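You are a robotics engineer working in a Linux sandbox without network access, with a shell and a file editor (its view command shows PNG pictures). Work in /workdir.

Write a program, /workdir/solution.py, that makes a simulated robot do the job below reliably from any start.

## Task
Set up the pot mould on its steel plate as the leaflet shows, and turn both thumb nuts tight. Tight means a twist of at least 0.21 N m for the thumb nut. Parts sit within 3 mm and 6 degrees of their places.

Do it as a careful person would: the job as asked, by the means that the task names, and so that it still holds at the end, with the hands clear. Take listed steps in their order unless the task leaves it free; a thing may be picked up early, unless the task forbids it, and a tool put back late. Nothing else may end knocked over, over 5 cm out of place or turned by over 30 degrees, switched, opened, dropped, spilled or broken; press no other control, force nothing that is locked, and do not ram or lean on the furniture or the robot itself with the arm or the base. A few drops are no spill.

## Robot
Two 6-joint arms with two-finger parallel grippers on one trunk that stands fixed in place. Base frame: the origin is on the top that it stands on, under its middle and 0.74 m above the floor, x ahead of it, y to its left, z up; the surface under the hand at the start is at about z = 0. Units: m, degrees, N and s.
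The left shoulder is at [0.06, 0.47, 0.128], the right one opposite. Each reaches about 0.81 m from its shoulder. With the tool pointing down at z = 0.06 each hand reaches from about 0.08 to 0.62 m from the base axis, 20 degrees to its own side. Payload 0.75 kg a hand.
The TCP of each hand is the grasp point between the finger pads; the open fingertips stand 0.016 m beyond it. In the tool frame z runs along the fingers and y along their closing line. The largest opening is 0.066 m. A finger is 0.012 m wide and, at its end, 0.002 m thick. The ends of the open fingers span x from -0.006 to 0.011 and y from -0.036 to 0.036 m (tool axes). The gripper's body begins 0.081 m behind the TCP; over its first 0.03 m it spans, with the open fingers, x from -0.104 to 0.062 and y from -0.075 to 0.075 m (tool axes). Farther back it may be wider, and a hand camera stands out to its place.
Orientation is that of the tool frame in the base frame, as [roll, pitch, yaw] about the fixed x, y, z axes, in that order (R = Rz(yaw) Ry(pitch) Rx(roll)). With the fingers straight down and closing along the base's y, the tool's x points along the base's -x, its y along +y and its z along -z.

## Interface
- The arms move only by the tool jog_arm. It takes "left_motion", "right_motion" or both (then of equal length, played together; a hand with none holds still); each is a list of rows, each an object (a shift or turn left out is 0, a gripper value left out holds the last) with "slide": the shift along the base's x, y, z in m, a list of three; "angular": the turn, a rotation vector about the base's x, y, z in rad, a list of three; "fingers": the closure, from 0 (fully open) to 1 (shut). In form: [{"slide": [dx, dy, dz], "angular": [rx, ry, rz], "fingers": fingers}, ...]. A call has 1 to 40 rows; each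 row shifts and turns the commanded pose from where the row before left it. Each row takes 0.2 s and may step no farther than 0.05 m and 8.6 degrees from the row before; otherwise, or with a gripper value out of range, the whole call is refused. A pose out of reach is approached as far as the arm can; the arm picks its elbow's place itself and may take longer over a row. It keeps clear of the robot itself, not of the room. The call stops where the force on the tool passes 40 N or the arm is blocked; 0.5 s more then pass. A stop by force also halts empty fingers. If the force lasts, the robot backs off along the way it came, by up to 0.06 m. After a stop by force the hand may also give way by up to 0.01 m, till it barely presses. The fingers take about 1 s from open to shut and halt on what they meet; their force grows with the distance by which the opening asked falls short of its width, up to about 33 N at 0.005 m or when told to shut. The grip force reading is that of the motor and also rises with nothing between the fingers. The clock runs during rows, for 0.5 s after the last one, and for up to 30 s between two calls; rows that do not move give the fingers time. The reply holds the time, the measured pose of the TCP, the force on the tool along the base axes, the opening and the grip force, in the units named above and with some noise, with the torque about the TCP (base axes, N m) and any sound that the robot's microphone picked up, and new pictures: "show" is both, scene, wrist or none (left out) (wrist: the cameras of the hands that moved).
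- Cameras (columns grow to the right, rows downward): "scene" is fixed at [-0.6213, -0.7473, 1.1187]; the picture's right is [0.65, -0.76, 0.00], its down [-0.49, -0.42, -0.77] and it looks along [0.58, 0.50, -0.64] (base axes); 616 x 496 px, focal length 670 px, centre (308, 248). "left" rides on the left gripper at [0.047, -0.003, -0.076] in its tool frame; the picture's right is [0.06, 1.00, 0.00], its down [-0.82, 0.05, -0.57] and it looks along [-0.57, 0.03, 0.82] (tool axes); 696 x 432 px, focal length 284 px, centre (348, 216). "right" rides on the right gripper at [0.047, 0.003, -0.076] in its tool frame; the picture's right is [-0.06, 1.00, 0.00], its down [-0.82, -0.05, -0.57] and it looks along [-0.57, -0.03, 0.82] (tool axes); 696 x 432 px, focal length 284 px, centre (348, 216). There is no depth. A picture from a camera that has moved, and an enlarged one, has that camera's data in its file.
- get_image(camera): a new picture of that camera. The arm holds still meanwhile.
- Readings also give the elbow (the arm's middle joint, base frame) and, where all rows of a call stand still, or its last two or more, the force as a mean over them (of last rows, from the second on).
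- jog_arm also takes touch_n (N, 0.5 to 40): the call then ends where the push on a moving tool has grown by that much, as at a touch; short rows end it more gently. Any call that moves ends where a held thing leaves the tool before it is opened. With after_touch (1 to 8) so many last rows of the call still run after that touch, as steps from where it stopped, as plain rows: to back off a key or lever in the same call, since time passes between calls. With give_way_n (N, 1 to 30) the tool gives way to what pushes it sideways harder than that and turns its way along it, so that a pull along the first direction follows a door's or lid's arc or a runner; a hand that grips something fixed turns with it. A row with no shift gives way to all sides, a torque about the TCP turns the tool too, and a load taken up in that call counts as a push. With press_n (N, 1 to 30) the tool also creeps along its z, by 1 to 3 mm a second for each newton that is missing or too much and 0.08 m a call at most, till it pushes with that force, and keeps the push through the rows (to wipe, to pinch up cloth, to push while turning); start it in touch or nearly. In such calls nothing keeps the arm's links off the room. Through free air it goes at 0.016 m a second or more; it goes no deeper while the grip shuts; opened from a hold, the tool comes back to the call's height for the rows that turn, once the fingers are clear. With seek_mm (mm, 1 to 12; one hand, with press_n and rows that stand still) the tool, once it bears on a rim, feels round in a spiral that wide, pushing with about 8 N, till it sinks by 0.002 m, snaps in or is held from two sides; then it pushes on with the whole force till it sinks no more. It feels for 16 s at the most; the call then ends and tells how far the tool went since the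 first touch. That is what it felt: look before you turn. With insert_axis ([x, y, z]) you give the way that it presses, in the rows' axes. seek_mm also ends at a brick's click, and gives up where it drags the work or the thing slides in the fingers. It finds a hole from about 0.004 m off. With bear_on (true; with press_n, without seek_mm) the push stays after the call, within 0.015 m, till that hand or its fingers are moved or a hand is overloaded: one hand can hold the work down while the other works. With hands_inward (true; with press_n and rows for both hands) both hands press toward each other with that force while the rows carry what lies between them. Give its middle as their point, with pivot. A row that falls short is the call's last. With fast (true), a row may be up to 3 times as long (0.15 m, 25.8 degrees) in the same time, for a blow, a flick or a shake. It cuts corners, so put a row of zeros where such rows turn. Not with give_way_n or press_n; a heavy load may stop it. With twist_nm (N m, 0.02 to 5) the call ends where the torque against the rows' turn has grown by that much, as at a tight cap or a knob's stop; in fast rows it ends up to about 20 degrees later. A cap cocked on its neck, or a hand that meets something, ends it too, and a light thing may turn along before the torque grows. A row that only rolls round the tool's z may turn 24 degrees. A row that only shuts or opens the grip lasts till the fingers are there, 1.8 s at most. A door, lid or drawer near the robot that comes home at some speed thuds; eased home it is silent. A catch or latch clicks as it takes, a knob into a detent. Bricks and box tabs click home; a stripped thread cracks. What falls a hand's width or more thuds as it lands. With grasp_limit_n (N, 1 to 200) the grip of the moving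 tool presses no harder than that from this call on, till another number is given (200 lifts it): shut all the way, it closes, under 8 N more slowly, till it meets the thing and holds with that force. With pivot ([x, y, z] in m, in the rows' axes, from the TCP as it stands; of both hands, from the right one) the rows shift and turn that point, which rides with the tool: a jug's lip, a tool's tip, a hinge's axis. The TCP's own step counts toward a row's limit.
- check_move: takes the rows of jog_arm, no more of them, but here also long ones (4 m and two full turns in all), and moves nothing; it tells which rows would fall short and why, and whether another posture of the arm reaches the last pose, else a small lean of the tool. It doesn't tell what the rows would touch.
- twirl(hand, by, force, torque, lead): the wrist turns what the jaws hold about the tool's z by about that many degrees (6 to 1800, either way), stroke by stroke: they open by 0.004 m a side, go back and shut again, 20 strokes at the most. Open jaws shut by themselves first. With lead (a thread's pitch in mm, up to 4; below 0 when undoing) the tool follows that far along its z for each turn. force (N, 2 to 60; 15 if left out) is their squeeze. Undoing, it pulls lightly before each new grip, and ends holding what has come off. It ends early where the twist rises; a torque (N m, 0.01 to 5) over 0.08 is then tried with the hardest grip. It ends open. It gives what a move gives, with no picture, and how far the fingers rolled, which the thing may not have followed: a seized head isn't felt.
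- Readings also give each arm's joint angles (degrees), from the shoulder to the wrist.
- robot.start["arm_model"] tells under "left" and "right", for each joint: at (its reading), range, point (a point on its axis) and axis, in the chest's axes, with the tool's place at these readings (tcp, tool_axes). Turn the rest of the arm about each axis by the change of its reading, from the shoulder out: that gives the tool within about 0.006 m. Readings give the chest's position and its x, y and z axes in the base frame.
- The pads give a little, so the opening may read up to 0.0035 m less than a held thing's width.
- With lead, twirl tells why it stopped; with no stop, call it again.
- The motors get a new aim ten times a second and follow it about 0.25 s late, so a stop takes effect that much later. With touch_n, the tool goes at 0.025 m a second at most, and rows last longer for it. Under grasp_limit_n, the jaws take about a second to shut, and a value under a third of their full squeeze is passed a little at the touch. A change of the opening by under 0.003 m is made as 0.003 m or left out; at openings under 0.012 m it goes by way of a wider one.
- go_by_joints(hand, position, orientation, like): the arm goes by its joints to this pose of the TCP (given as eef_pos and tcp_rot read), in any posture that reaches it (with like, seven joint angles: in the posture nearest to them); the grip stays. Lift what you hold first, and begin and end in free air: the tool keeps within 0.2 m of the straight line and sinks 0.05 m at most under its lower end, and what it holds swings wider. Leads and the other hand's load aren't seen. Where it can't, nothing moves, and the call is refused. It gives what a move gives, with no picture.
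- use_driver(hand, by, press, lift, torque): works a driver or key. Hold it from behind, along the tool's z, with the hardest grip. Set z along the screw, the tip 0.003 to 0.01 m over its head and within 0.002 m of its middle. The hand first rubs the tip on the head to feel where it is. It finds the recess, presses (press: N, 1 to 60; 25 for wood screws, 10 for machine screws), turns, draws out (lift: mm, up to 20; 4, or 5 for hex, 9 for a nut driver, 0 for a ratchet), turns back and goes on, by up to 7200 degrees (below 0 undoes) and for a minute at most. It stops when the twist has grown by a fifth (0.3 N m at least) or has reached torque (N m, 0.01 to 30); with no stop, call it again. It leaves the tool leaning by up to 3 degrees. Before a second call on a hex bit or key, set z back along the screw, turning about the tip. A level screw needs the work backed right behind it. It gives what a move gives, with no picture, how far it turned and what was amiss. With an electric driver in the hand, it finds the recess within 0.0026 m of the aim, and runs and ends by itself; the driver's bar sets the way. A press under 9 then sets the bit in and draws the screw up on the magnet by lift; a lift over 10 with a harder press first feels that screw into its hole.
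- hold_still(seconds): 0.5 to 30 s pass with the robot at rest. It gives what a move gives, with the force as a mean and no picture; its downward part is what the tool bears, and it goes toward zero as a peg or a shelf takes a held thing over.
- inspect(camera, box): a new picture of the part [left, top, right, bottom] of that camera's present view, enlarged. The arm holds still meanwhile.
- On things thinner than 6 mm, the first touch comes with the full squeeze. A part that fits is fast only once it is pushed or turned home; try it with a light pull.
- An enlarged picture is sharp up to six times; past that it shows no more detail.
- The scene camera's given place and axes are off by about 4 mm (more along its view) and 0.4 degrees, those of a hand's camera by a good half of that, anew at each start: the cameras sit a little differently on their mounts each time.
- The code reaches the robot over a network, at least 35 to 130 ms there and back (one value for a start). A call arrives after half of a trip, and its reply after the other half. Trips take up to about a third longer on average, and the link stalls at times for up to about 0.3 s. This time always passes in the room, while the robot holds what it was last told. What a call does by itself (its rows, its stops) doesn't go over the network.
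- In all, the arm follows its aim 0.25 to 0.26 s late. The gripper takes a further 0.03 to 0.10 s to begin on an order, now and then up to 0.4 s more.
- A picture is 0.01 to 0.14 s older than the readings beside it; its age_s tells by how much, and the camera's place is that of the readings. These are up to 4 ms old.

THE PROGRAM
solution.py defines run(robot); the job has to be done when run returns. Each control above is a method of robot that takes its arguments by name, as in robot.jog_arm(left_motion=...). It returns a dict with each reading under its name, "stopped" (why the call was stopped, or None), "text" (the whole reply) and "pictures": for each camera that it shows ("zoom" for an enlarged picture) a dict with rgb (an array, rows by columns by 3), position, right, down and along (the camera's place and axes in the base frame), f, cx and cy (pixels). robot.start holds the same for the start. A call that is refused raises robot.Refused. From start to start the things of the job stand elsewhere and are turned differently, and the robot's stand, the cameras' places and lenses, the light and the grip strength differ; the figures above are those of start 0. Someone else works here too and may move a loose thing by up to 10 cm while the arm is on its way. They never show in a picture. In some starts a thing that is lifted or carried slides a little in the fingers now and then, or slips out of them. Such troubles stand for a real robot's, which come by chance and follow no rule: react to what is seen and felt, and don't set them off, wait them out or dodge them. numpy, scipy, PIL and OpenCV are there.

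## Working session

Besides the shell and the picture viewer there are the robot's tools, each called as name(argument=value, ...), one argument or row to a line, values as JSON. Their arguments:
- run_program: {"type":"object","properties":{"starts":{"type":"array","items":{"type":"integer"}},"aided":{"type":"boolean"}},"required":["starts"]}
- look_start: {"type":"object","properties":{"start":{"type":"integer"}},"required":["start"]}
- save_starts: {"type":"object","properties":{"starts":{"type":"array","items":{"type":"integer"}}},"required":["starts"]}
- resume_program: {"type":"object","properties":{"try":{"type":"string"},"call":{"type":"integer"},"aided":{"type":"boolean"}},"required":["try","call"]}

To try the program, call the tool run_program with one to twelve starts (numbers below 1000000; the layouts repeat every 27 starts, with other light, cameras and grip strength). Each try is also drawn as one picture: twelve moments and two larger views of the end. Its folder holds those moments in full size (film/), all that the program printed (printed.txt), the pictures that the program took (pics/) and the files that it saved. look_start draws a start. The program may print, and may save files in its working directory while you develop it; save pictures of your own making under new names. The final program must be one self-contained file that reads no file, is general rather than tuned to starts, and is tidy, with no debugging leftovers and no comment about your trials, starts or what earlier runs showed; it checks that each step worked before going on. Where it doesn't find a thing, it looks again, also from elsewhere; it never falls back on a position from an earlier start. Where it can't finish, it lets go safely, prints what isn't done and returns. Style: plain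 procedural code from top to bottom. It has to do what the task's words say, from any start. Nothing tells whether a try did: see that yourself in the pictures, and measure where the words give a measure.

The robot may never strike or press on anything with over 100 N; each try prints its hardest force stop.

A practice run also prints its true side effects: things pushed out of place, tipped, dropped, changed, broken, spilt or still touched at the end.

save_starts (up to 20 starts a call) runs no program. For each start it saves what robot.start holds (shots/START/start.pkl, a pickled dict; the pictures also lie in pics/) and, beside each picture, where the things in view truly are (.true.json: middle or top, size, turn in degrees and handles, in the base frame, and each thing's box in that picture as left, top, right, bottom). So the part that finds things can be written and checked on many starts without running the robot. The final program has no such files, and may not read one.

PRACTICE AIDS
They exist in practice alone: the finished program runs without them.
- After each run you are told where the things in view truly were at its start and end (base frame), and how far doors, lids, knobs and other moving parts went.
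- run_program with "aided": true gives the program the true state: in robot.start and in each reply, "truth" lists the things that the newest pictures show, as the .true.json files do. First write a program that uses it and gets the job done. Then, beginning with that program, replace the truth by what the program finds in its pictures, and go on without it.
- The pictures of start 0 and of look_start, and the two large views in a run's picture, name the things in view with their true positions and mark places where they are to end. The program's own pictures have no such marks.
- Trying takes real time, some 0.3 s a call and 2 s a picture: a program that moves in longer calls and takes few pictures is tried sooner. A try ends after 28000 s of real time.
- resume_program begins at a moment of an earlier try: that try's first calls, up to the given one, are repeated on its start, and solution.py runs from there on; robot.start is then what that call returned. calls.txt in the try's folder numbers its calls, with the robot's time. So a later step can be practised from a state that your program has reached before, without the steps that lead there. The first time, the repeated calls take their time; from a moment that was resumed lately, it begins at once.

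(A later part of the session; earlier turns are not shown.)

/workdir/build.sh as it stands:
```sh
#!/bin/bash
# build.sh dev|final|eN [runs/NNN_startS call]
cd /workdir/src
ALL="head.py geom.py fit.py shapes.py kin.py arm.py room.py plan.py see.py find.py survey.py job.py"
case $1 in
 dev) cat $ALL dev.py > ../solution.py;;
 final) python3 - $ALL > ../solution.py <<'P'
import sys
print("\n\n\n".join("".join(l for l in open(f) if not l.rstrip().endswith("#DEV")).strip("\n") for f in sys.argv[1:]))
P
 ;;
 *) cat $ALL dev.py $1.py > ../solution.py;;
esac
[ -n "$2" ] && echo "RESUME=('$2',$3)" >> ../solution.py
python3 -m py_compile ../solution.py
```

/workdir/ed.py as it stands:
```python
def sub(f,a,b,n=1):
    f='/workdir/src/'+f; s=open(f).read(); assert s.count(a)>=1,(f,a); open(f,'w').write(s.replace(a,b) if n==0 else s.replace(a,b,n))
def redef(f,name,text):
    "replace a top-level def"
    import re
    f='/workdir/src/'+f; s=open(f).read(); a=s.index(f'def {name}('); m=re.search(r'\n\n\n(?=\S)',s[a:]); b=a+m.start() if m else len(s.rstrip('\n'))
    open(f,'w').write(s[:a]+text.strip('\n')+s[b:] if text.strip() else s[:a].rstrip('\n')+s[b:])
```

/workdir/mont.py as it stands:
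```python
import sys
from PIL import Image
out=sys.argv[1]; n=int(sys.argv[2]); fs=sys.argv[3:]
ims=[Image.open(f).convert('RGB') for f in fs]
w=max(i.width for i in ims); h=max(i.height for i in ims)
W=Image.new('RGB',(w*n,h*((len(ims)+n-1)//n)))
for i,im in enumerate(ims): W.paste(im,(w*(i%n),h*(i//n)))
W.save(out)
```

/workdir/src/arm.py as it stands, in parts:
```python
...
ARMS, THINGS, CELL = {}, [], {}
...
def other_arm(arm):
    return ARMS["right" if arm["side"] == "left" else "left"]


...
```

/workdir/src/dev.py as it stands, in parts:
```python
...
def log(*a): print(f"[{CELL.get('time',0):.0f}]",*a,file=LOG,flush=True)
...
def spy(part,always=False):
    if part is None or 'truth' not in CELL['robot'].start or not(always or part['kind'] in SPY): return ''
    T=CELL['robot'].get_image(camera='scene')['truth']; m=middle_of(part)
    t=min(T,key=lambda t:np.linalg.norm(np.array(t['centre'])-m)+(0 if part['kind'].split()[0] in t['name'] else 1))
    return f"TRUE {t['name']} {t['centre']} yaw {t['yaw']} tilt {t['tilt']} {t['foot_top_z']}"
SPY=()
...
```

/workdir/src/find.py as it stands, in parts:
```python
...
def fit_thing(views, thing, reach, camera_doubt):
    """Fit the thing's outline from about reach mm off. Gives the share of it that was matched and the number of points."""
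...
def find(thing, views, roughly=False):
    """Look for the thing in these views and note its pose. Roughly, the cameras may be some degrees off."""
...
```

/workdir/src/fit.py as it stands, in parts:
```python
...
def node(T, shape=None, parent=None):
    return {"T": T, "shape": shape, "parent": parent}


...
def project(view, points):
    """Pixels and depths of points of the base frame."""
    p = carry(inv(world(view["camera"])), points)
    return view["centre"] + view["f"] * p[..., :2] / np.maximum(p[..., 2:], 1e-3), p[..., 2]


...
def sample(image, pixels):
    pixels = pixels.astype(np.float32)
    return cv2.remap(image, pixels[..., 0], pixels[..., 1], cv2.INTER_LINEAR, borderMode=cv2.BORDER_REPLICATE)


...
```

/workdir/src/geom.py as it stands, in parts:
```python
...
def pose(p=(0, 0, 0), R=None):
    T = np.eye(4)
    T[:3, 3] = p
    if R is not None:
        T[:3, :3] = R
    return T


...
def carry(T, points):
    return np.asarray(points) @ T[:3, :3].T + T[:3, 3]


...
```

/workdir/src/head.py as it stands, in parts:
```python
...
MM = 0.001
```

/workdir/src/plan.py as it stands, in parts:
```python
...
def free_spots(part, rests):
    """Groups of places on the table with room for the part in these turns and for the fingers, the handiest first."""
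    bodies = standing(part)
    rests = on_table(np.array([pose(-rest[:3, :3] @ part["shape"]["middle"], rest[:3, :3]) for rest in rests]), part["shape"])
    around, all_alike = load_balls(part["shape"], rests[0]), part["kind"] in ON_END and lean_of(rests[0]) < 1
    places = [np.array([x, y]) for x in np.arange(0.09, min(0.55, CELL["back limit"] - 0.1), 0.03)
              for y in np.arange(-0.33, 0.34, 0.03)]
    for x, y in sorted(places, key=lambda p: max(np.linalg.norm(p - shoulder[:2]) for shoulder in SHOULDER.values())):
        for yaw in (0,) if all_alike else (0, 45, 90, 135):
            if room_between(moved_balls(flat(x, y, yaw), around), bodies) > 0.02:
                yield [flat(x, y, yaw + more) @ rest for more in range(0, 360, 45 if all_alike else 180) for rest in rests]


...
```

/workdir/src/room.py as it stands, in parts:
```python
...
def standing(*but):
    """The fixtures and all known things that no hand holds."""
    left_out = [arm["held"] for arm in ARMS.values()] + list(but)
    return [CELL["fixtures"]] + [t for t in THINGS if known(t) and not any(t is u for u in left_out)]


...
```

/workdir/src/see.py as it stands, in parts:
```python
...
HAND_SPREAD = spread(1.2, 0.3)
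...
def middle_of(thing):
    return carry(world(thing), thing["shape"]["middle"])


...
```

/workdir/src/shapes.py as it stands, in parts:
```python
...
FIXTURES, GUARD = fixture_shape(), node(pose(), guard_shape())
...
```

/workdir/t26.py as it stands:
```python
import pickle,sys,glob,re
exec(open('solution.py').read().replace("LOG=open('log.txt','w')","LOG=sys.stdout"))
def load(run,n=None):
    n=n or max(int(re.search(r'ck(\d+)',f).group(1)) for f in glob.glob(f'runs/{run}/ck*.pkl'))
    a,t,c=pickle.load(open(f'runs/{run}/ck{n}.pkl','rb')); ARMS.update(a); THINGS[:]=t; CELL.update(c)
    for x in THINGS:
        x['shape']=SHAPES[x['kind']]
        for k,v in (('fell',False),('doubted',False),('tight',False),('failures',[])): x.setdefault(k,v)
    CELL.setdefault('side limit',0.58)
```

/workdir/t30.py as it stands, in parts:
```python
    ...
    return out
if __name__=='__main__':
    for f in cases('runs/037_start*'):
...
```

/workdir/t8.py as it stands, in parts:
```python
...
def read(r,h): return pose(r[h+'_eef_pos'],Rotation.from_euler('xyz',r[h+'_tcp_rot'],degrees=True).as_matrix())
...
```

View /workdir/v/a.png

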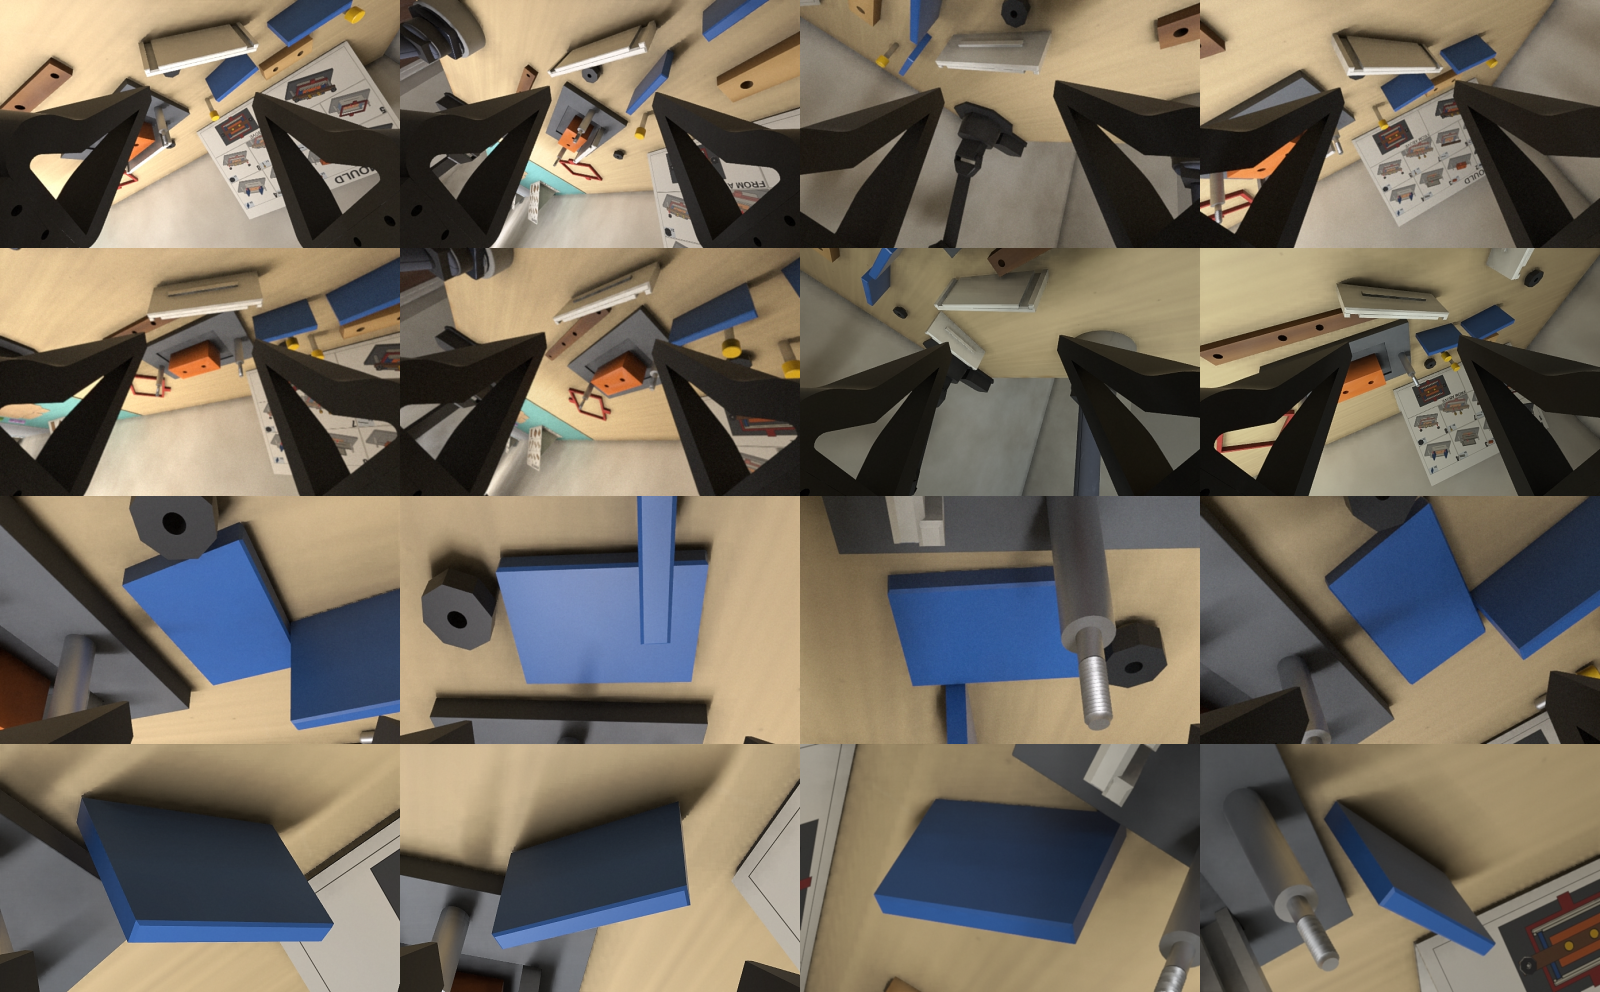

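```bash
cd /workdir && cat > t32.py <<'E'
exec(open('t26.py').read().replace('LOG=sys.stdout',"LOG=open('/dev/null','w')"))
def case(s,n,run='037'):
    T,i,w,c,b=pickle.load(open(f'runs/{run}_start{s}/close{n}.pkl','rb'))
    THINGS[:]=T; CELL.update({'back limit':b,'fixtures':node(pose(),FIXTURES),'plate':T[0]})
    for v in w+c: v['tone']=cv2.GaussianBlur(np.log(np.float32(v['rgb'])+25),(0,0),0.7); v['fields']={}
    return T[i],w,c
if __name__=='__main__':
    rows=[]
    for s,n in ((7,849),(11,579),(2,334),(10,320)):
        part,w,c=case(s,n); find(part,w); print(fit_thing(c,part,4,HAND_SPREAD),part['T'][:3,2].round(1))
        ims=[]
        for v in c:
            # rectified face that is up, 6 px per mm, near both long edges
            up=np.sign(part['T'][2,1])
            xs=np.linspace(-50,50,200); zs=np.r_[np.arange(-6,10,1/6),np.arange(52,68,1/6)]
            P=np.array([[(x,5*up,z) for x in xs] for z in zs])*MM
            im=sample(v['rgb'],project(v,carry(part['T'],P.reshape(-1,3)))[0].reshape(len(zs),len(xs),2))
            im[96]=255; ims.append(cv2.resize(im,(380,192)))
        rows.append(np.hstack(ims))
    cv2.imwrite('v/a.png',np.vstack(rows)[...,::-1])
E
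./build.sh dev; python3 t32.py
```

```text
(np.float64(0.8437233134073442), np.float64(1171.0)) [ 0.2 -1.   0. ]
(np.float64(0.8154545454545454), np.float64(1100.0)) [-1.   0.2  0. ]
(np.float64(0.6936708860759494), np.float64(1185.0)) [ 1. -0.  0.]
(np.float64(0.7363984674329502), np.float64(1305.0)) [-0.9 -0.5  0. ]
```

View /workdir/v/a.png

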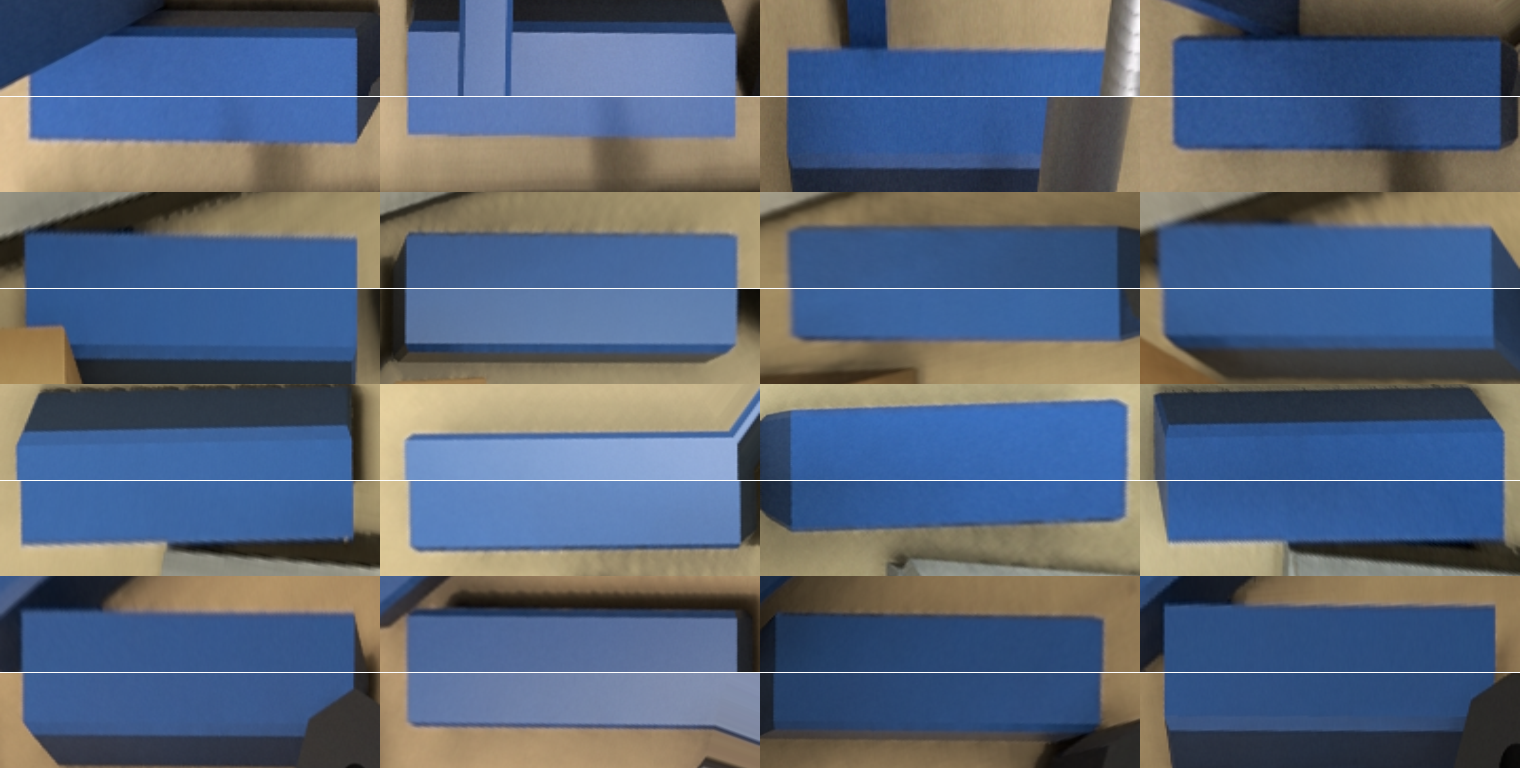

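```bash
cd /workdir && awk '{t=$0; sub(/^(k[0-9]+ )*\[/,"",t); t=t+0; if((t>=560&&t<=592)||(t>=700&&t<=738)) print}' runs/037_start2/log.txt | sed -E 's/ +/ /g' | grep -v "route\|guess" | cut -c1-215 | tail -42
```

```text
[568] work long wall -0.1 0.0 0.1 / 0.0 0.2 -0.0 hand -0.1 0.2 -0.1 / -0.1 -0.1 -0.1 [0.77 0.77] [0.95 0.97 0.76] [866. 366. 278. 814.] [' -0.0 -0.0 0.0 / 0.0 -0.0 0.0']
k69 k70 [568] dip long wall [5.6 5.6 5.1 5.1] 0.5 0.5 0.6 / -0.1 -0.2 -0.1
[570] lower -3.8 lag -0.1 0.3 0.3 3.8 / 0.7 0.2 -0.2 [12.7, 8.8, 13.7]
[571] lower -8.3 lag 0.4 0.3 0.3 8.2 / 1.0 0.1 -0.3 [11.0, 5.2, 18.4]
[572] work long wall -0.3 0.1 -0.4 / 0.2 -0.5 -0.2 hand -0.0 -0.2 0.2 / 0.1 -0.0 0.0 [0.79 0.78] [0.94 0.97 0.8 ] [871. 337. 275. 778.] [' -0.0 0.0 0.0 / 0.0 0.0 -0.0']
k71 k72 [572] held at 0.1 1.6 0.3 / 1.1 0.1 -0.3
[572] inward 1.6
[575] work long wall -0.1 0.0 -0.1 / 0.0 -0.1 -0.0 hand -0.1 -0.1 -0.1 / -0.1 -0.0 -0.0 [0.8 0.8] [0.94 0.96 0.78] [871. 341. 274. 784.] [' -0.0 -0.0 0.0 / 0.0 0.0 -0.0']
k73 k74 [575] inward 1.3
[577] work long wall 0.1 -0.0 0.1 / -0.0 0.2 0.0 hand 0.0 0.2 0.2 / 0.0 -0.1 -0.0 [0.78 0.78] [0.94 0.98 0.75] [879. 363. 271. 779.] [' -0.0 0.0 0.0 / 0.0 0.0 0.0']
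k75 k76 [577] inward 0.8
[580] work long wall 0.1 -0.0 0.1 / 0.0 0.2 0.0 hand -0.1 -0.2 0.0 / -0.0 0.0 -0.0 [0.77 0.77] [0.94 0.97 0.75] [876. 369. 275. 789.] [' 0.0 0.0 0.0 / 0.0 0.0 -0.0']
k77 k78 [580] inward 0.3
[582] work long wall 0.1 -0.0 0.0 / -0.0 0.1 0.0 hand 0.1 0.3 -0.2 / 0.0 0.0 0.0 [0.78 0.78] [0.95 0.98 0.76] [874. 370. 271. 790.] [' 0.0 -0.0 0.0 / 0.0 0.0 0.0']
k79 k80 [591] work long wall -0.3 0.1 0.0 / 0.0 0.0 -0.1 hand 0.7 -0.2 0.1 / 0.0 0.1 0.2 [0.68 0.67] [0.95 0.96 0.78] [1029. 550. 241. 791.] [' 0.1 0.1 0.0 / 0.0 0.0 0.0']
k81 k82 [591] RESULT long wall True True -0.3 -0.0 0.0 / 0.0 0.0 -0.1 TRUE long wall [0.29, -0.095, 0.041] yaw -12.0 tilt 0 [0.01, 0.072]
[591] CK 295
[591] CK 295
[591] PLAN end wall left seated tilt 0 cost 0.2 grip [ 0. 0. 54.] [0.303 0.173 0. ] [ 0.233 -0.033 0.01 ] [-0. 0. 1.]
[702] settle 0.7 -0.5 0.7 / 0.1 0.1 0.3 miss 1.27
[705] settle 0.7 0.1 0.4 / -0.0 0.1 0.1 miss 0.86
[707] at grip True -0.4 0.3 0.5 / -0.0 0.2 -0.1
[708] gripped 0.009 -0.5 0.3 -0.0 / 0.1 0.2 -0.1
[713] lifted 0.009 2.5 -0.4 0.3 / 0.1 -0.4 0.4
[716] work end wall -0.2 0.1 1.1 / -0.0 0.1 0.0 hand 0.6 -1.6 -0.3 / 0.4 -0.2 0.5 [0.74 0.74] [0.9 0.95 0.57 0.74] [442. 585. 393. 794. 806.] [' -0.2 -0.3 0.0 / -0.0 0.0 -0.1', ' 0.2 0.1 0.0 / -0.0 0.0 0.1']
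k89 k90 [721] settle 0.2 -0.9 -5.2 / 0.5 0.5 -0.2 miss 2.09
[724] settle -0.1 0.1 -0.3 / -0.3 -0.0 -0.1 miss 0.28
[724] work end wall 0.1 0.0 0.2 / -0.0 0.1 0.1 hand -0.4 -0.0 -0.1 / 0.2 -0.1 -0.1 [0.82 0.82] [0.96 0.94 0.61 0.78] [441. 643. 357. 632. 903.] [' 0.0 -0.0 0.0 / -0.0 0.0 0.0', ' -0.1 -0.1 0.0 / 0.0 0.0 -0.1']
k91 k92 [724] line up 0.1 -0.3 -0.7 / 0.1 -0.1 -0.2 miss 1.04
[726] work end wall -0.0 0.0 -0.1 / -0.0 -0.0 0.0 hand -0.0 -0.2 0.0 / -0.1 -0.1 -0.0 [0.82 0.82] [0.93 0.93 0.62 0.79] [414. 634. 337. 577. 898.] [' 0.0 0.0 0.0 / -0.0 0.0 0.0', ' 0.0 0.0 0.0 / 0.0 0.0 0.0']
k93 k94 [726] dip end wall [4.2 4.1 4.1 4.1] -0.5 -0.0 57.9 / 0.2 -0.0 -0.1
[728] lower 28.2 lag 0.2 0.3 0.5 1.8 / -0.4 -0.2 -0.0 [8.5, -25.1, 3.1]
[730] lower 23.7 lag 0.7 0.3 1.0 1.3 / -0.3 -0.2 -0.1 [7.9, -24.0, 2.6]
[731] lower 19.2 lag 1.2 0.2 0.7 1.3 / -0.4 -0.3 -0.2 [8.7, -24.5, 2.8]
[732] lower 14.7 lag 1.3 0.2 1.5 1.7 / -0.2 -0.2 -0.1 [-5.6, 10.5, -4.6]
[733] lower 10.2 lag 1.7 0.2 0.8 4.8 / -0.4 -0.2 -0.1 [1.6, -6.1, 5.3]
[734] lower 5.7 lag 2.2 0.3 1.0 5.2 / -0.4 -0.1 -0.3 [2.1, -6.8, 4.7]
[735] lower 1.2 lag 2.7 0.3 1.3 4.0 / -0.4 -0.1 -0.3 [2.4, -7.0, 4.0]
[736] lower -3.3 lag 3.2 0.5 1.5 4.2 / -0.5 -0.1 -0.2 [1.3, -8.0, 4.8]
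[737] work end wall 0.5 -0.0 0.0 / -0.0 0.5 0.0 hand 0.6 0.4 0.3 / -0.0 0.1 -0.0 [0.89 0.89] [0.87 0.99 0.59 0.3 ] [329. 594. 348. 554. 994.] [' -0.2 -0.2 0.0 / -0.0 0.0 0.0', ' 0.4 0.6 0.0 / -0.0 -0.0 0.6']
k95 k96 [737] SETBACK a long wall has fallen over
[737] CK 370
```

```bash
cd /workdir && cat src/arm.py
```

```text
# ---------------------------------------------------------------- the arms' state and plain moves
# An arm's "q" are its true joints: those that it reads plus the errors found by sight. Its "trim"
# is what the last look showed the hand to be off from there.

FRICTION = np.radians([0.1, 0.73, 0.35, 0.03, 0.05, 0.1])
FULL_OPENING, SIDE_WALL = 0.066, 0.6
ARMS, THINGS, CELL = {}, [], {}


class Failed(Exception):
    """A step didn't work."""


def read_pose(reply, side):
    angles = Rotation.from_euler("xyz", reply[side + "_tcp_rot"], degrees=True)
    return pose(reply[side + "_eef_pos"], angles.as_matrix())


def new_arm(side, start):
    hand, read = node(pose(), HAND_SHAPE), read_pose(start, side)
    mount = inv(read) @ camera_pose(start["pictures"][side])
    joints = joints_for(side, read)
    arm = {"side": side, "hand": hand, "given mount": mount, "camera": node(mount, None, hand),
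           "fingers": {s: node(pose(), FINGERS[s], hand) for s in FINGERS}, "held": None,
           "opening": FULL_OPENING, "errors": np.zeros(12), "trim": pose(),
           "read": joints, "command": joints, "aim": joints, "way": np.ones(6), "bias": np.zeros(6)}
    update_arm(arm, read)
    return arm


def other_arm(arm):
    return ARMS["right" if arm["side"] == "left" else "left"]


def true_pose(side, read, errors):
    return tool_pose(side, read + errors[:6]) @ nudged(pose(), errors[6:])


def update_arm(arm, read=None):
    joints = None if read is None else joints_for(arm["side"], read)
    if joints is not None:
        arm["read"] = joints
    arm["q"] = arm["read"] + arm["errors"][:6]
    arm["hand"]["T"] = arm["trim"] @ true_pose(arm["side"], arm["read"], arm["errors"])
    for s, finger in arm["fingers"].items():
        finger["T"] = pose((0, s * arm["opening"] / 2, 0))


def keep_trim(arm):
    """Go on from the pose at which the hand was just seen."""
    arm["trim"] = arm["hand"]["T"] @ inv(true_pose(arm["side"], arm["read"], arm["errors"]))


def joints_to(arm, T):
    """The true joints that bring the hand to this pose."""
    q = joints_for(arm["side"], inv(arm["trim"]) @ T @ inv(nudged(pose(), arm["errors"][6:])))
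    if q is None:
        raise Failed("a pose is out of reach")
    return q


def take_reply(reply):
    for side, arm in ARMS.items():
        arm["opening"] = reply[side + "_gripper_width"]
        update_arm(arm, read_pose(reply, side))
        arm["twist"] = read_pose(reply, side)[:3, 2] @ reply[side + "_torque"]
    CELL["time"] = reply["time_s"]  #DEV
    CELL["reply"] = reply  #DEV


def check_hold(arm):
    part = arm["held"]
    if part and arm["opening"] < 0.003:
        log("DROP", part["kind"], world(part)[:3, 3].round(3))  #DEV
        arm["held"] = None
        part.update(T=None, parent=None, fell=True)
        raise Failed(f"the {part['kind']} has slipped out of the fingers")


def rows_between(side, a, b, stride):
    count = 1
    while True:
        poses = [tool_pose(side, a + (b - a) * k / count) for k in range(count + 1)]
        steps = np.array([gap(A, B) for A, B in zip(poses, poses[1:])])
        excess = max(np.linalg.norm(steps[:, :3], axis=1).max() / stride,
                     np.linalg.norm(steps[:, 3:], axis=1).max() / min(0.14, 0.03 + 5 * stride))
        if excess <= 1:
            return [{"slide": step[:3].tolist(), "angular": step[3:].tolist()} for step in steps]
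        count = max(count + 1, int(count * excess))


def move(arm, waypoints, stride=0.03, learn=1.0, opening=None, turning=True, **stops):
    """Lead the arm through these joints, making up for friction and sag. Tells whether it went all the way, freely.

    learn is the part of the remaining error that later moves take for sag. Without turning, friction
    is made up for as in the last move, so that the joints only ease off."""
    side, rows, free = arm["side"], [], True
    for q in waypoints:
        aim = q - arm["errors"][:6]
        arm["way"] = np.where((abs(aim - arm["aim"]) > 4e-4) & turning, np.sign(aim - arm["aim"]), arm["way"])
        command = aim + arm["bias"] + FRICTION * arm["way"]
        rows += rows_between(side, arm["command"], command, stride)
        arm["aim"], arm["command"] = aim, command
    if opening is not None:
        rows[0]["fingers"] = float(np.clip(1 - opening / FULL_OPENING, 0, 1))
    rows.append({})
    for first in range(0, len(rows), 40):
        reply = CELL["robot"].jog_arm(**{side + "_motion": rows[first:first + 40]}, **stops)
        take_reply(reply)
        log_move(arm, rows, reply)  #DEV
        free = free and "leant on" not in reply["text"]
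        if "left upper arm leant on" in reply["text"]:
            CELL["side limit"] = max(CELL["side limit"] - 0.008, SIDE_WALL - 0.05)
        if reply["stopped"] or "out of reach" in reply["text"]:
            arm["aim"] = arm["command"] = arm["read"]
            if arm["held"]:
                set_fingers(arm, 0)
            return False
    check_hold(arm)
    learn_sag(arm, learn * free)
    return free


def learn_sag(arm, share):
    arm["bias"] = arm["bias"] + share * np.clip(arm["aim"] - arm["read"], -0.04, 0.04)


def aimed_pose(arm):
    return arm["trim"] @ true_pose(arm["side"], arm["aim"], arm["errors"])


def slide(arm, goal, stride=0.01, learn=0.0):
    """Move the hand in a straight line."""
    start = aimed_pose(arm)
    d = gap(start, goal)
    count = int(max(np.linalg.norm(d[:3]), 0.15 * np.linalg.norm(d[3:])) / stride) + 1
    shares = np.r_[0.25, 1:count + 1] / count
    return move(arm, [joints_to(arm, nudged(start, d * share)) for share in shares], 2 * stride, learn)


def gauge(place, along, across):
    """The matrix that gives a sideways miss in units of what is allowed (mm) along and across the place."""
    return spin("z", -yaw_of(place))[:2, :2] / MM / [[along], [across]]


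def sideways_miss(arm, goal, points, allowed):
    """How far these points of the tool frame lie beside their places at the goal, by this gauge."""
    return np.linalg.norm((carry(arm["hand"]["T"], points) - carry(goal, points))[:, :2] @ allowed.T, axis=1).max()


def settle(arm, goal, points, allowed):
    """Come down on the goal with every joint sliding, again and again, till the points are over their places.

    Tells whether the arm could move freely."""
    q, above = joints_to(arm, goal), joints_to(arm, lifted(goal, 0.01))
    run_up = above - np.where(q >= above - 4e-4, 1, -1) * np.radians(0.55)
    for attempt in range(10):
        if attempt:
            learn_sag(arm, max(1 / attempt, 0.3))
        if not move(arm, [run_up, run_up, above, above, (above + q) / 2, q], 0.008, 0.0):
            return False
        miss = max(sideways_miss(arm, goal, points, allowed), abs(gap(arm["hand"]["T"], goal)[2]) / 0.0025)
        log("   settle", fmt(gap(goal, arm["hand"]["T"])), f"miss {miss:.2f}")  #DEV
        if miss < 1 + 0.1 * attempt:
            break
    return True


def dip(arm, goal):
    """Go on to the goal in a straight line, so briskly that the joints don't stick."""
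    start = aimed_pose(arm)
    d = gap(start, goal)
    count = max(round(np.linalg.norm(d[:3]) / 0.0048), 1)
    return move(arm, [joints_to(arm, nudged(start, d * k / count)) for k in range(1, count + 1)], 0.01, 0.0)


def ease_off(arm):
    """Stop pushing on what the hand bears against."""
    move(arm, [joints_to(arm, lifted(arm["hand"]["T"], -0.002))], learn=0.0, turning=False)


def set_fingers(arm, opening):
    row = {"fingers": float(np.clip(1 - opening / FULL_OPENING, 0, 1))}
    take_reply(CELL["robot"].jog_arm(**{arm["side"] + "_motion": [row, {}, {}]}))
    log_move(arm, [row], CELL["reply"])  #DEV
    check_hold(arm)
```

```bash
cd /workdir && rm -f v/a.png; python3 mont.py v/a.png 2 runs/037_start2/k093_work.png runs/037_start2/k094_work.png runs/037_start2/k095_work.png runs/037_start2/k096_work.png; grep -n -A12 "^3[56][0-9]" runs/037_start2/calls.txt | sed -n 1,3p | cut -c1-200; grep -E "^ *(35[6-9]|36[0-9])\b" runs/037_start2/calls.txt | cut -c1-160
```

```text
350:350 716.6 s get_image
351:351 716.7 s inspect
352:352 718.9 s jog_arm
356 724.0 s inspect
357 726.2 s jog_arm
358 726.3 s get_image
359 726.4 s inspect
360 728.5 s jog_arm
361 729.5 s jog_arm
362 730.6 s jog_arm
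363 731.8 s jog_arm
364 732.8 s jog_arm
365 733.9 s jog_arm
366 734.9 s jog_arm
367 735.9 s jog_arm
368 737.0 s jog_arm
369 737.0 s get_image
```

View /workdir/v/a.png

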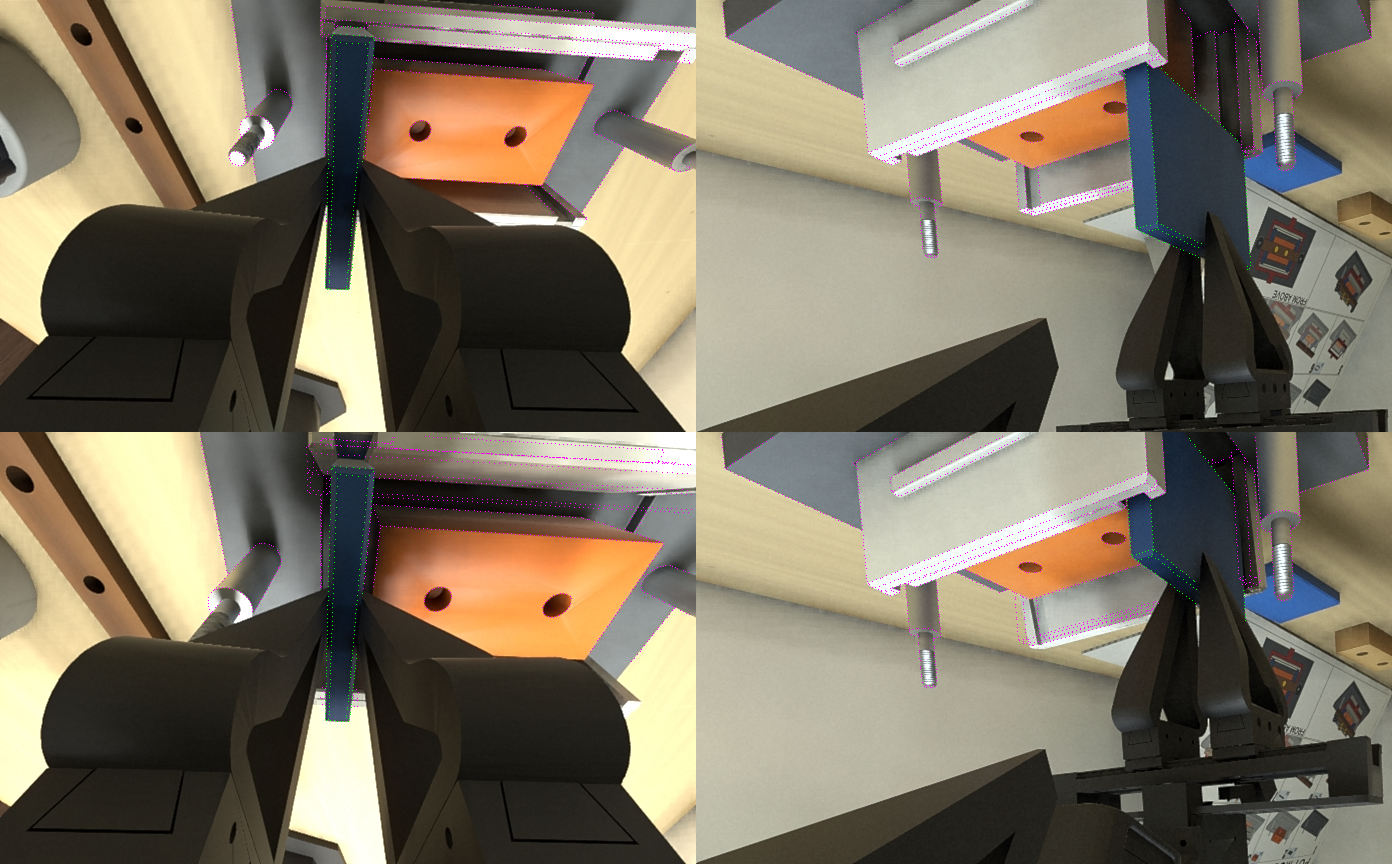

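```bash
cd /workdir && python3 - <<'E'
from ed import *
sub('dev.py',"m=middle_of(part)\n","m=middle_of(part)\n    if not T: return 'TRUE ?'\n")
E
grep -E "CK|PLAN end" runs/037_start2/log.txt | sed -E 's/k[0-9]+ //g' | awk '{t=substr($1,2)+0; if(t>600&&t<760) print}' | cut -c1-60
cat > src/e17.py <<'E'
_dip=dip
def dip(arm,goal):
    r=_dip(arm,goal)
    if arm["held"] and arm["held"]["kind"]=="end wall":
        w=other_arm(arm); p=w["side"]
        T=CELL['robot'].get_image(camera=p)['truth']
        log("EXP",np.degrees(arm["read"]).round(2),np.degrees(arm["aim"]).round(2),arm["way"],[(t['centre'],t['tilt']) for t in T if 'long' in t['name']])
    return r
_put=put
def put(arm,part,plan):
    try: _put(arm,part,plan)
    except Failed as e: log("SETBACK",e)
    raise SystemExit
E
./build.sh e17 runs/037_start2 334 2>&1; ls runs/037_start2/ck3*
```

```text
[621] SETBACK the end wall has slipped out of the fingers
[621] CK 309
[624] CK 311
[675] CK 335
[675] PLAN end wall left seated tilt 0 cost 0.3 grip [ 0.  0
[737] SETBACK a long wall has fallen over
[737] CK 370
runs/037_start2/ck309.pkl
runs/037_start2/ck311.pkl
runs/037_start2/ck335.pkl
runs/037_start2/ck370.pkl
runs/037_start2/ck395.pkl
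```

```bash
cd /workdir && sed -i 's/    raise SystemExit/    raise KeyboardInterrupt/' src/e17.py && cat >> src/e17.py <<'E'
_assemble=assemble
def assemble():
    try: _assemble()
    except KeyboardInterrupt: pass
E
./build.sh e17 runs/037_start2 335
```

```text
(no output)
```

resume_program(
  try="037_start2",
  call=335,
  aided=true,
)

```text
start 2: the program ran to its end; ended at 752 s after 56 calls; force stops 0; side effects: none; picture: runs/038_start2/film.png
truly, at the start (base frame, m): mould plate middle [0.301, -0.048, 0.051], turned -12.0 degrees; mould core middle [0.016, -0.145, 0.023], turned -101.0 degrees; long wall middle [0.128, 0.236, 0.031], turned -86.0 degrees; end wall middle [0.25, 0.327, 0.031], turned -113.0 degrees; long wall middle [0.188, 0.285, 0.031], turned -94.0 degrees; end wall middle [0.307, 0.17, 0.031], turned -65.0 degrees; collar middle [0.342, -0.278, 0.006], turned 0.0 degrees; clamp bar middle [0.094, 0.001, 0.007], turned -91.0 degrees; drain pin middle [0.282, 0.449, 0.03], turned 83.0 degrees; drain pin middle [0.076, 0.258, 0.03], turned -101.0 degrees; thumb nut middle [0.152, 0.103, 0.009], turned -162.0 degrees; thumb nut middle [-0.048, 0.211, 0.009], turned 172.0 degrees; leaflet middle [0.467, 0.372, 0.133], turned -94.0 degrees; pin holder middle [0.318, 0.355, 0.011], turned -90.0 degrees
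truly, at the end (base frame, m): mould plate middle [0.301, -0.048, 0.051], turned -12.0 degrees; mould core middle [0.301, -0.048, 0.033], turned 168.0 degrees; long wall middle [0.291, -0.095, 0.041], turned -12.0 degrees; end wall middle [0.237, -0.034, 0.041], turned -102.0 degrees; long wall middle [0.311, -0.001, 0.041], turned 168.0 degrees; end wall middle [0.318, 0.177, 0.005], turned 90.0 degrees; collar middle [0.342, -0.278, 0.006], turned 0.0 degrees; clamp bar middle [0.094, 0.001, 0.007], turned -91.0 degrees; drain pin middle [0.282, 0.449, 0.03], turned 83.0 degrees; drain pin middle [0.076, 0.258, 0.03], turned -101.0 degrees; thumb nut middle [0.152, 0.103, 0.009], turned -162.0 degrees; thumb nut middle [-0.048, 0.211, 0.009], turned 172.0 degrees; pin holder middle [0.318, 0.355, 0.011], turned -90.0 degrees
```

```bash
cd /workdir && grep -E "EXP|lower|line up|dip|RESULT|SETBACK|held" runs/038_start2/log.txt | sed -E 's/k[0-9]+ //g; s/ +/ /g' | tail -28 | cut -c1-230
```

```text
[718] line up -0.3 -0.6 2.4 / 0.1 0.2 -0.0 miss 1.68
[727] line up 0.1 0.0 0.8 / -0.2 -0.1 0.1 miss 0.21
[730] EXP [-68.95 36.03 54.15 -6.53 87.77 39.07] [-69.07 36.2 53.84 -6.3 87.99 38.96] [ 1. -1. 1. 1. -1. 1.] [([0.29, -0.095, 0.041], 0), ([0.311, -0.001, 0.041], 0)]
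[730] dip end wall [5.9 6. 5.7 5.7] -0.0 0.2 56.2 / -0.1 -0.2 0.0
[732] EXP [-68.96 36.01 54.7 -6.52 87.1 39.13] [-69.08 36.21 54.7 -6.3 87.14 38.97] [ 1. -1. 1. 1. -1. 1.] [([0.29, -0.095, 0.041], 0), ([0.311, -0.001, 0.041], 0)]
[732] lower 26.7 lag 0.0 0.3 -0.1 1.8 / -0.3 0.1 -0.0 [8.7, -23.4, 3.7]
[733] EXP [-68.96 36.06 55.7 -6.54 86.19 39.24] [-69.08 36.23 55.52 -6.31 86.29 38.98] [ 1. -1. 1. 1. -1. 1.] [([0.29, -0.095, 0.041], 0), ([0.311, -0.001, 0.041], 0)]
[733] lower 22.2 lag 0.5 0.1 0.4 0.6 / -0.2 0.2 -0.1 [9.3, -23.6, 2.5]
[735] EXP [-68.97 36.08 56.34 -6.33 85.48 39.19] [-69.09 36.27 56.31 -6.32 85.46 38.99] [ 1. 1. 1. 1. -1. 1.] [([0.291, -0.095, 0.041], 0), ([0.311, -0.001, 0.041], 0)]
[735] lower 17.7 lag 0.6 0.9 0.5 1.6 / -0.1 -0.0 -0.1 [3.6, -10.1, 4.5]
[736] EXP [-69.01 36.07 56.99 -6.32 84.7 39.22] [-69.09 36.34 57.04 -6.32 84.65 39.01] [ 1. 1. 1. 1. -1. 1.] [([0.291, -0.095, 0.041], 0), ([0.311, -0.001, 0.041], 0)]
[736] lower 13.2 lag 1.1 0.7 0.1 2.8 / -0.3 -0.1 -0.1 [3.0, -7.4, 4.5]
[737] EXP [-68.98 36.12 57.66 -6.39 83.9 39.25] [-69.1 36.43 57.74 -6.32 83.86 39.02] [ 1. 1. 1. 1. -1. 1.] [([0.291, -0.095, 0.041], 0), ([0.311, -0.001, 0.041], 0)]
[737] lower 8.7 lag 1.6 0.9 -0.0 3.3 / -0.4 -0.1 -0.1 [0.0, -2.3, 3.5]
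[738] EXP [-68.98 36.18 58.57 -6.41 83.08 39.35] [-69.1 36.54 58.41 -6.32 83.08 39.03] [ 1. 1. 1. 1. -1. 1.] [([0.291, -0.095, 0.041], 0), ([0.312, -0.001, 0.041], 0)]
[738] lower 4.2 lag 2.1 0.6 0.7 2.5 / -0.2 0.0 -0.2 [1.7, -7.3, 5.1]
[739] EXP [-68.99 36.25 58.85 -6.47 82.51 39.4 ] [-69.1 36.67 59.05 -6.32 82.32 39.04] [ 1. 1. 1. 1. -1. 1.] [([0.291, -0.095, 0.041], 0), ([0.311, -0.001, 0.041], 0)]
[739] lower -0.3 lag 2.5 0.6 -0.2 4.9 / -0.5 -0.0 -0.2 [2.0, -5.2, 4.8]
[740] EXP [-69.02 36.22 59.39 -6.45 81.83 39.13] [-69.11 36.8 59.67 -6.32 81.56 39.05] [ 1. 1. 1. 1. -1. 1.] [([0.291, -0.095, 0.041], 0), ([0.311, -0.001, 0.041], 0)]
[740] lower -4.8 lag 3.0 0.5 -0.5 6.9 / -0.6 -0.1 0.0 [0.8, -0.9, 5.9]
[742] EXP [-68.98 36.31 60.02 -6.47 81.25 39.15] [-69.11 36.95 60.27 -6.33 80.81 39.06] [ 1. 1. 1. 1. -1. 1.] [([0.291, -0.095, 0.041], 0), ([0.311, -0.001, 0.041], 0)]
[742] lower -9.3 lag 3.5 0.6 0.2 7.3 / -0.5 -0.0 0.0 [-0.7, 1.2, 4.1]
[743] held at -0.5 0.2 22.6 / 0.2 -0.1 -0.1
[750] RESULT end wall True True -0.6 0.2 0.0 / 0.0 -0.0 0.1 TRUE end wall [0.237, -0.034, 0.041] yaw -102.0 tilt 0 [0.01, 0.072]
```

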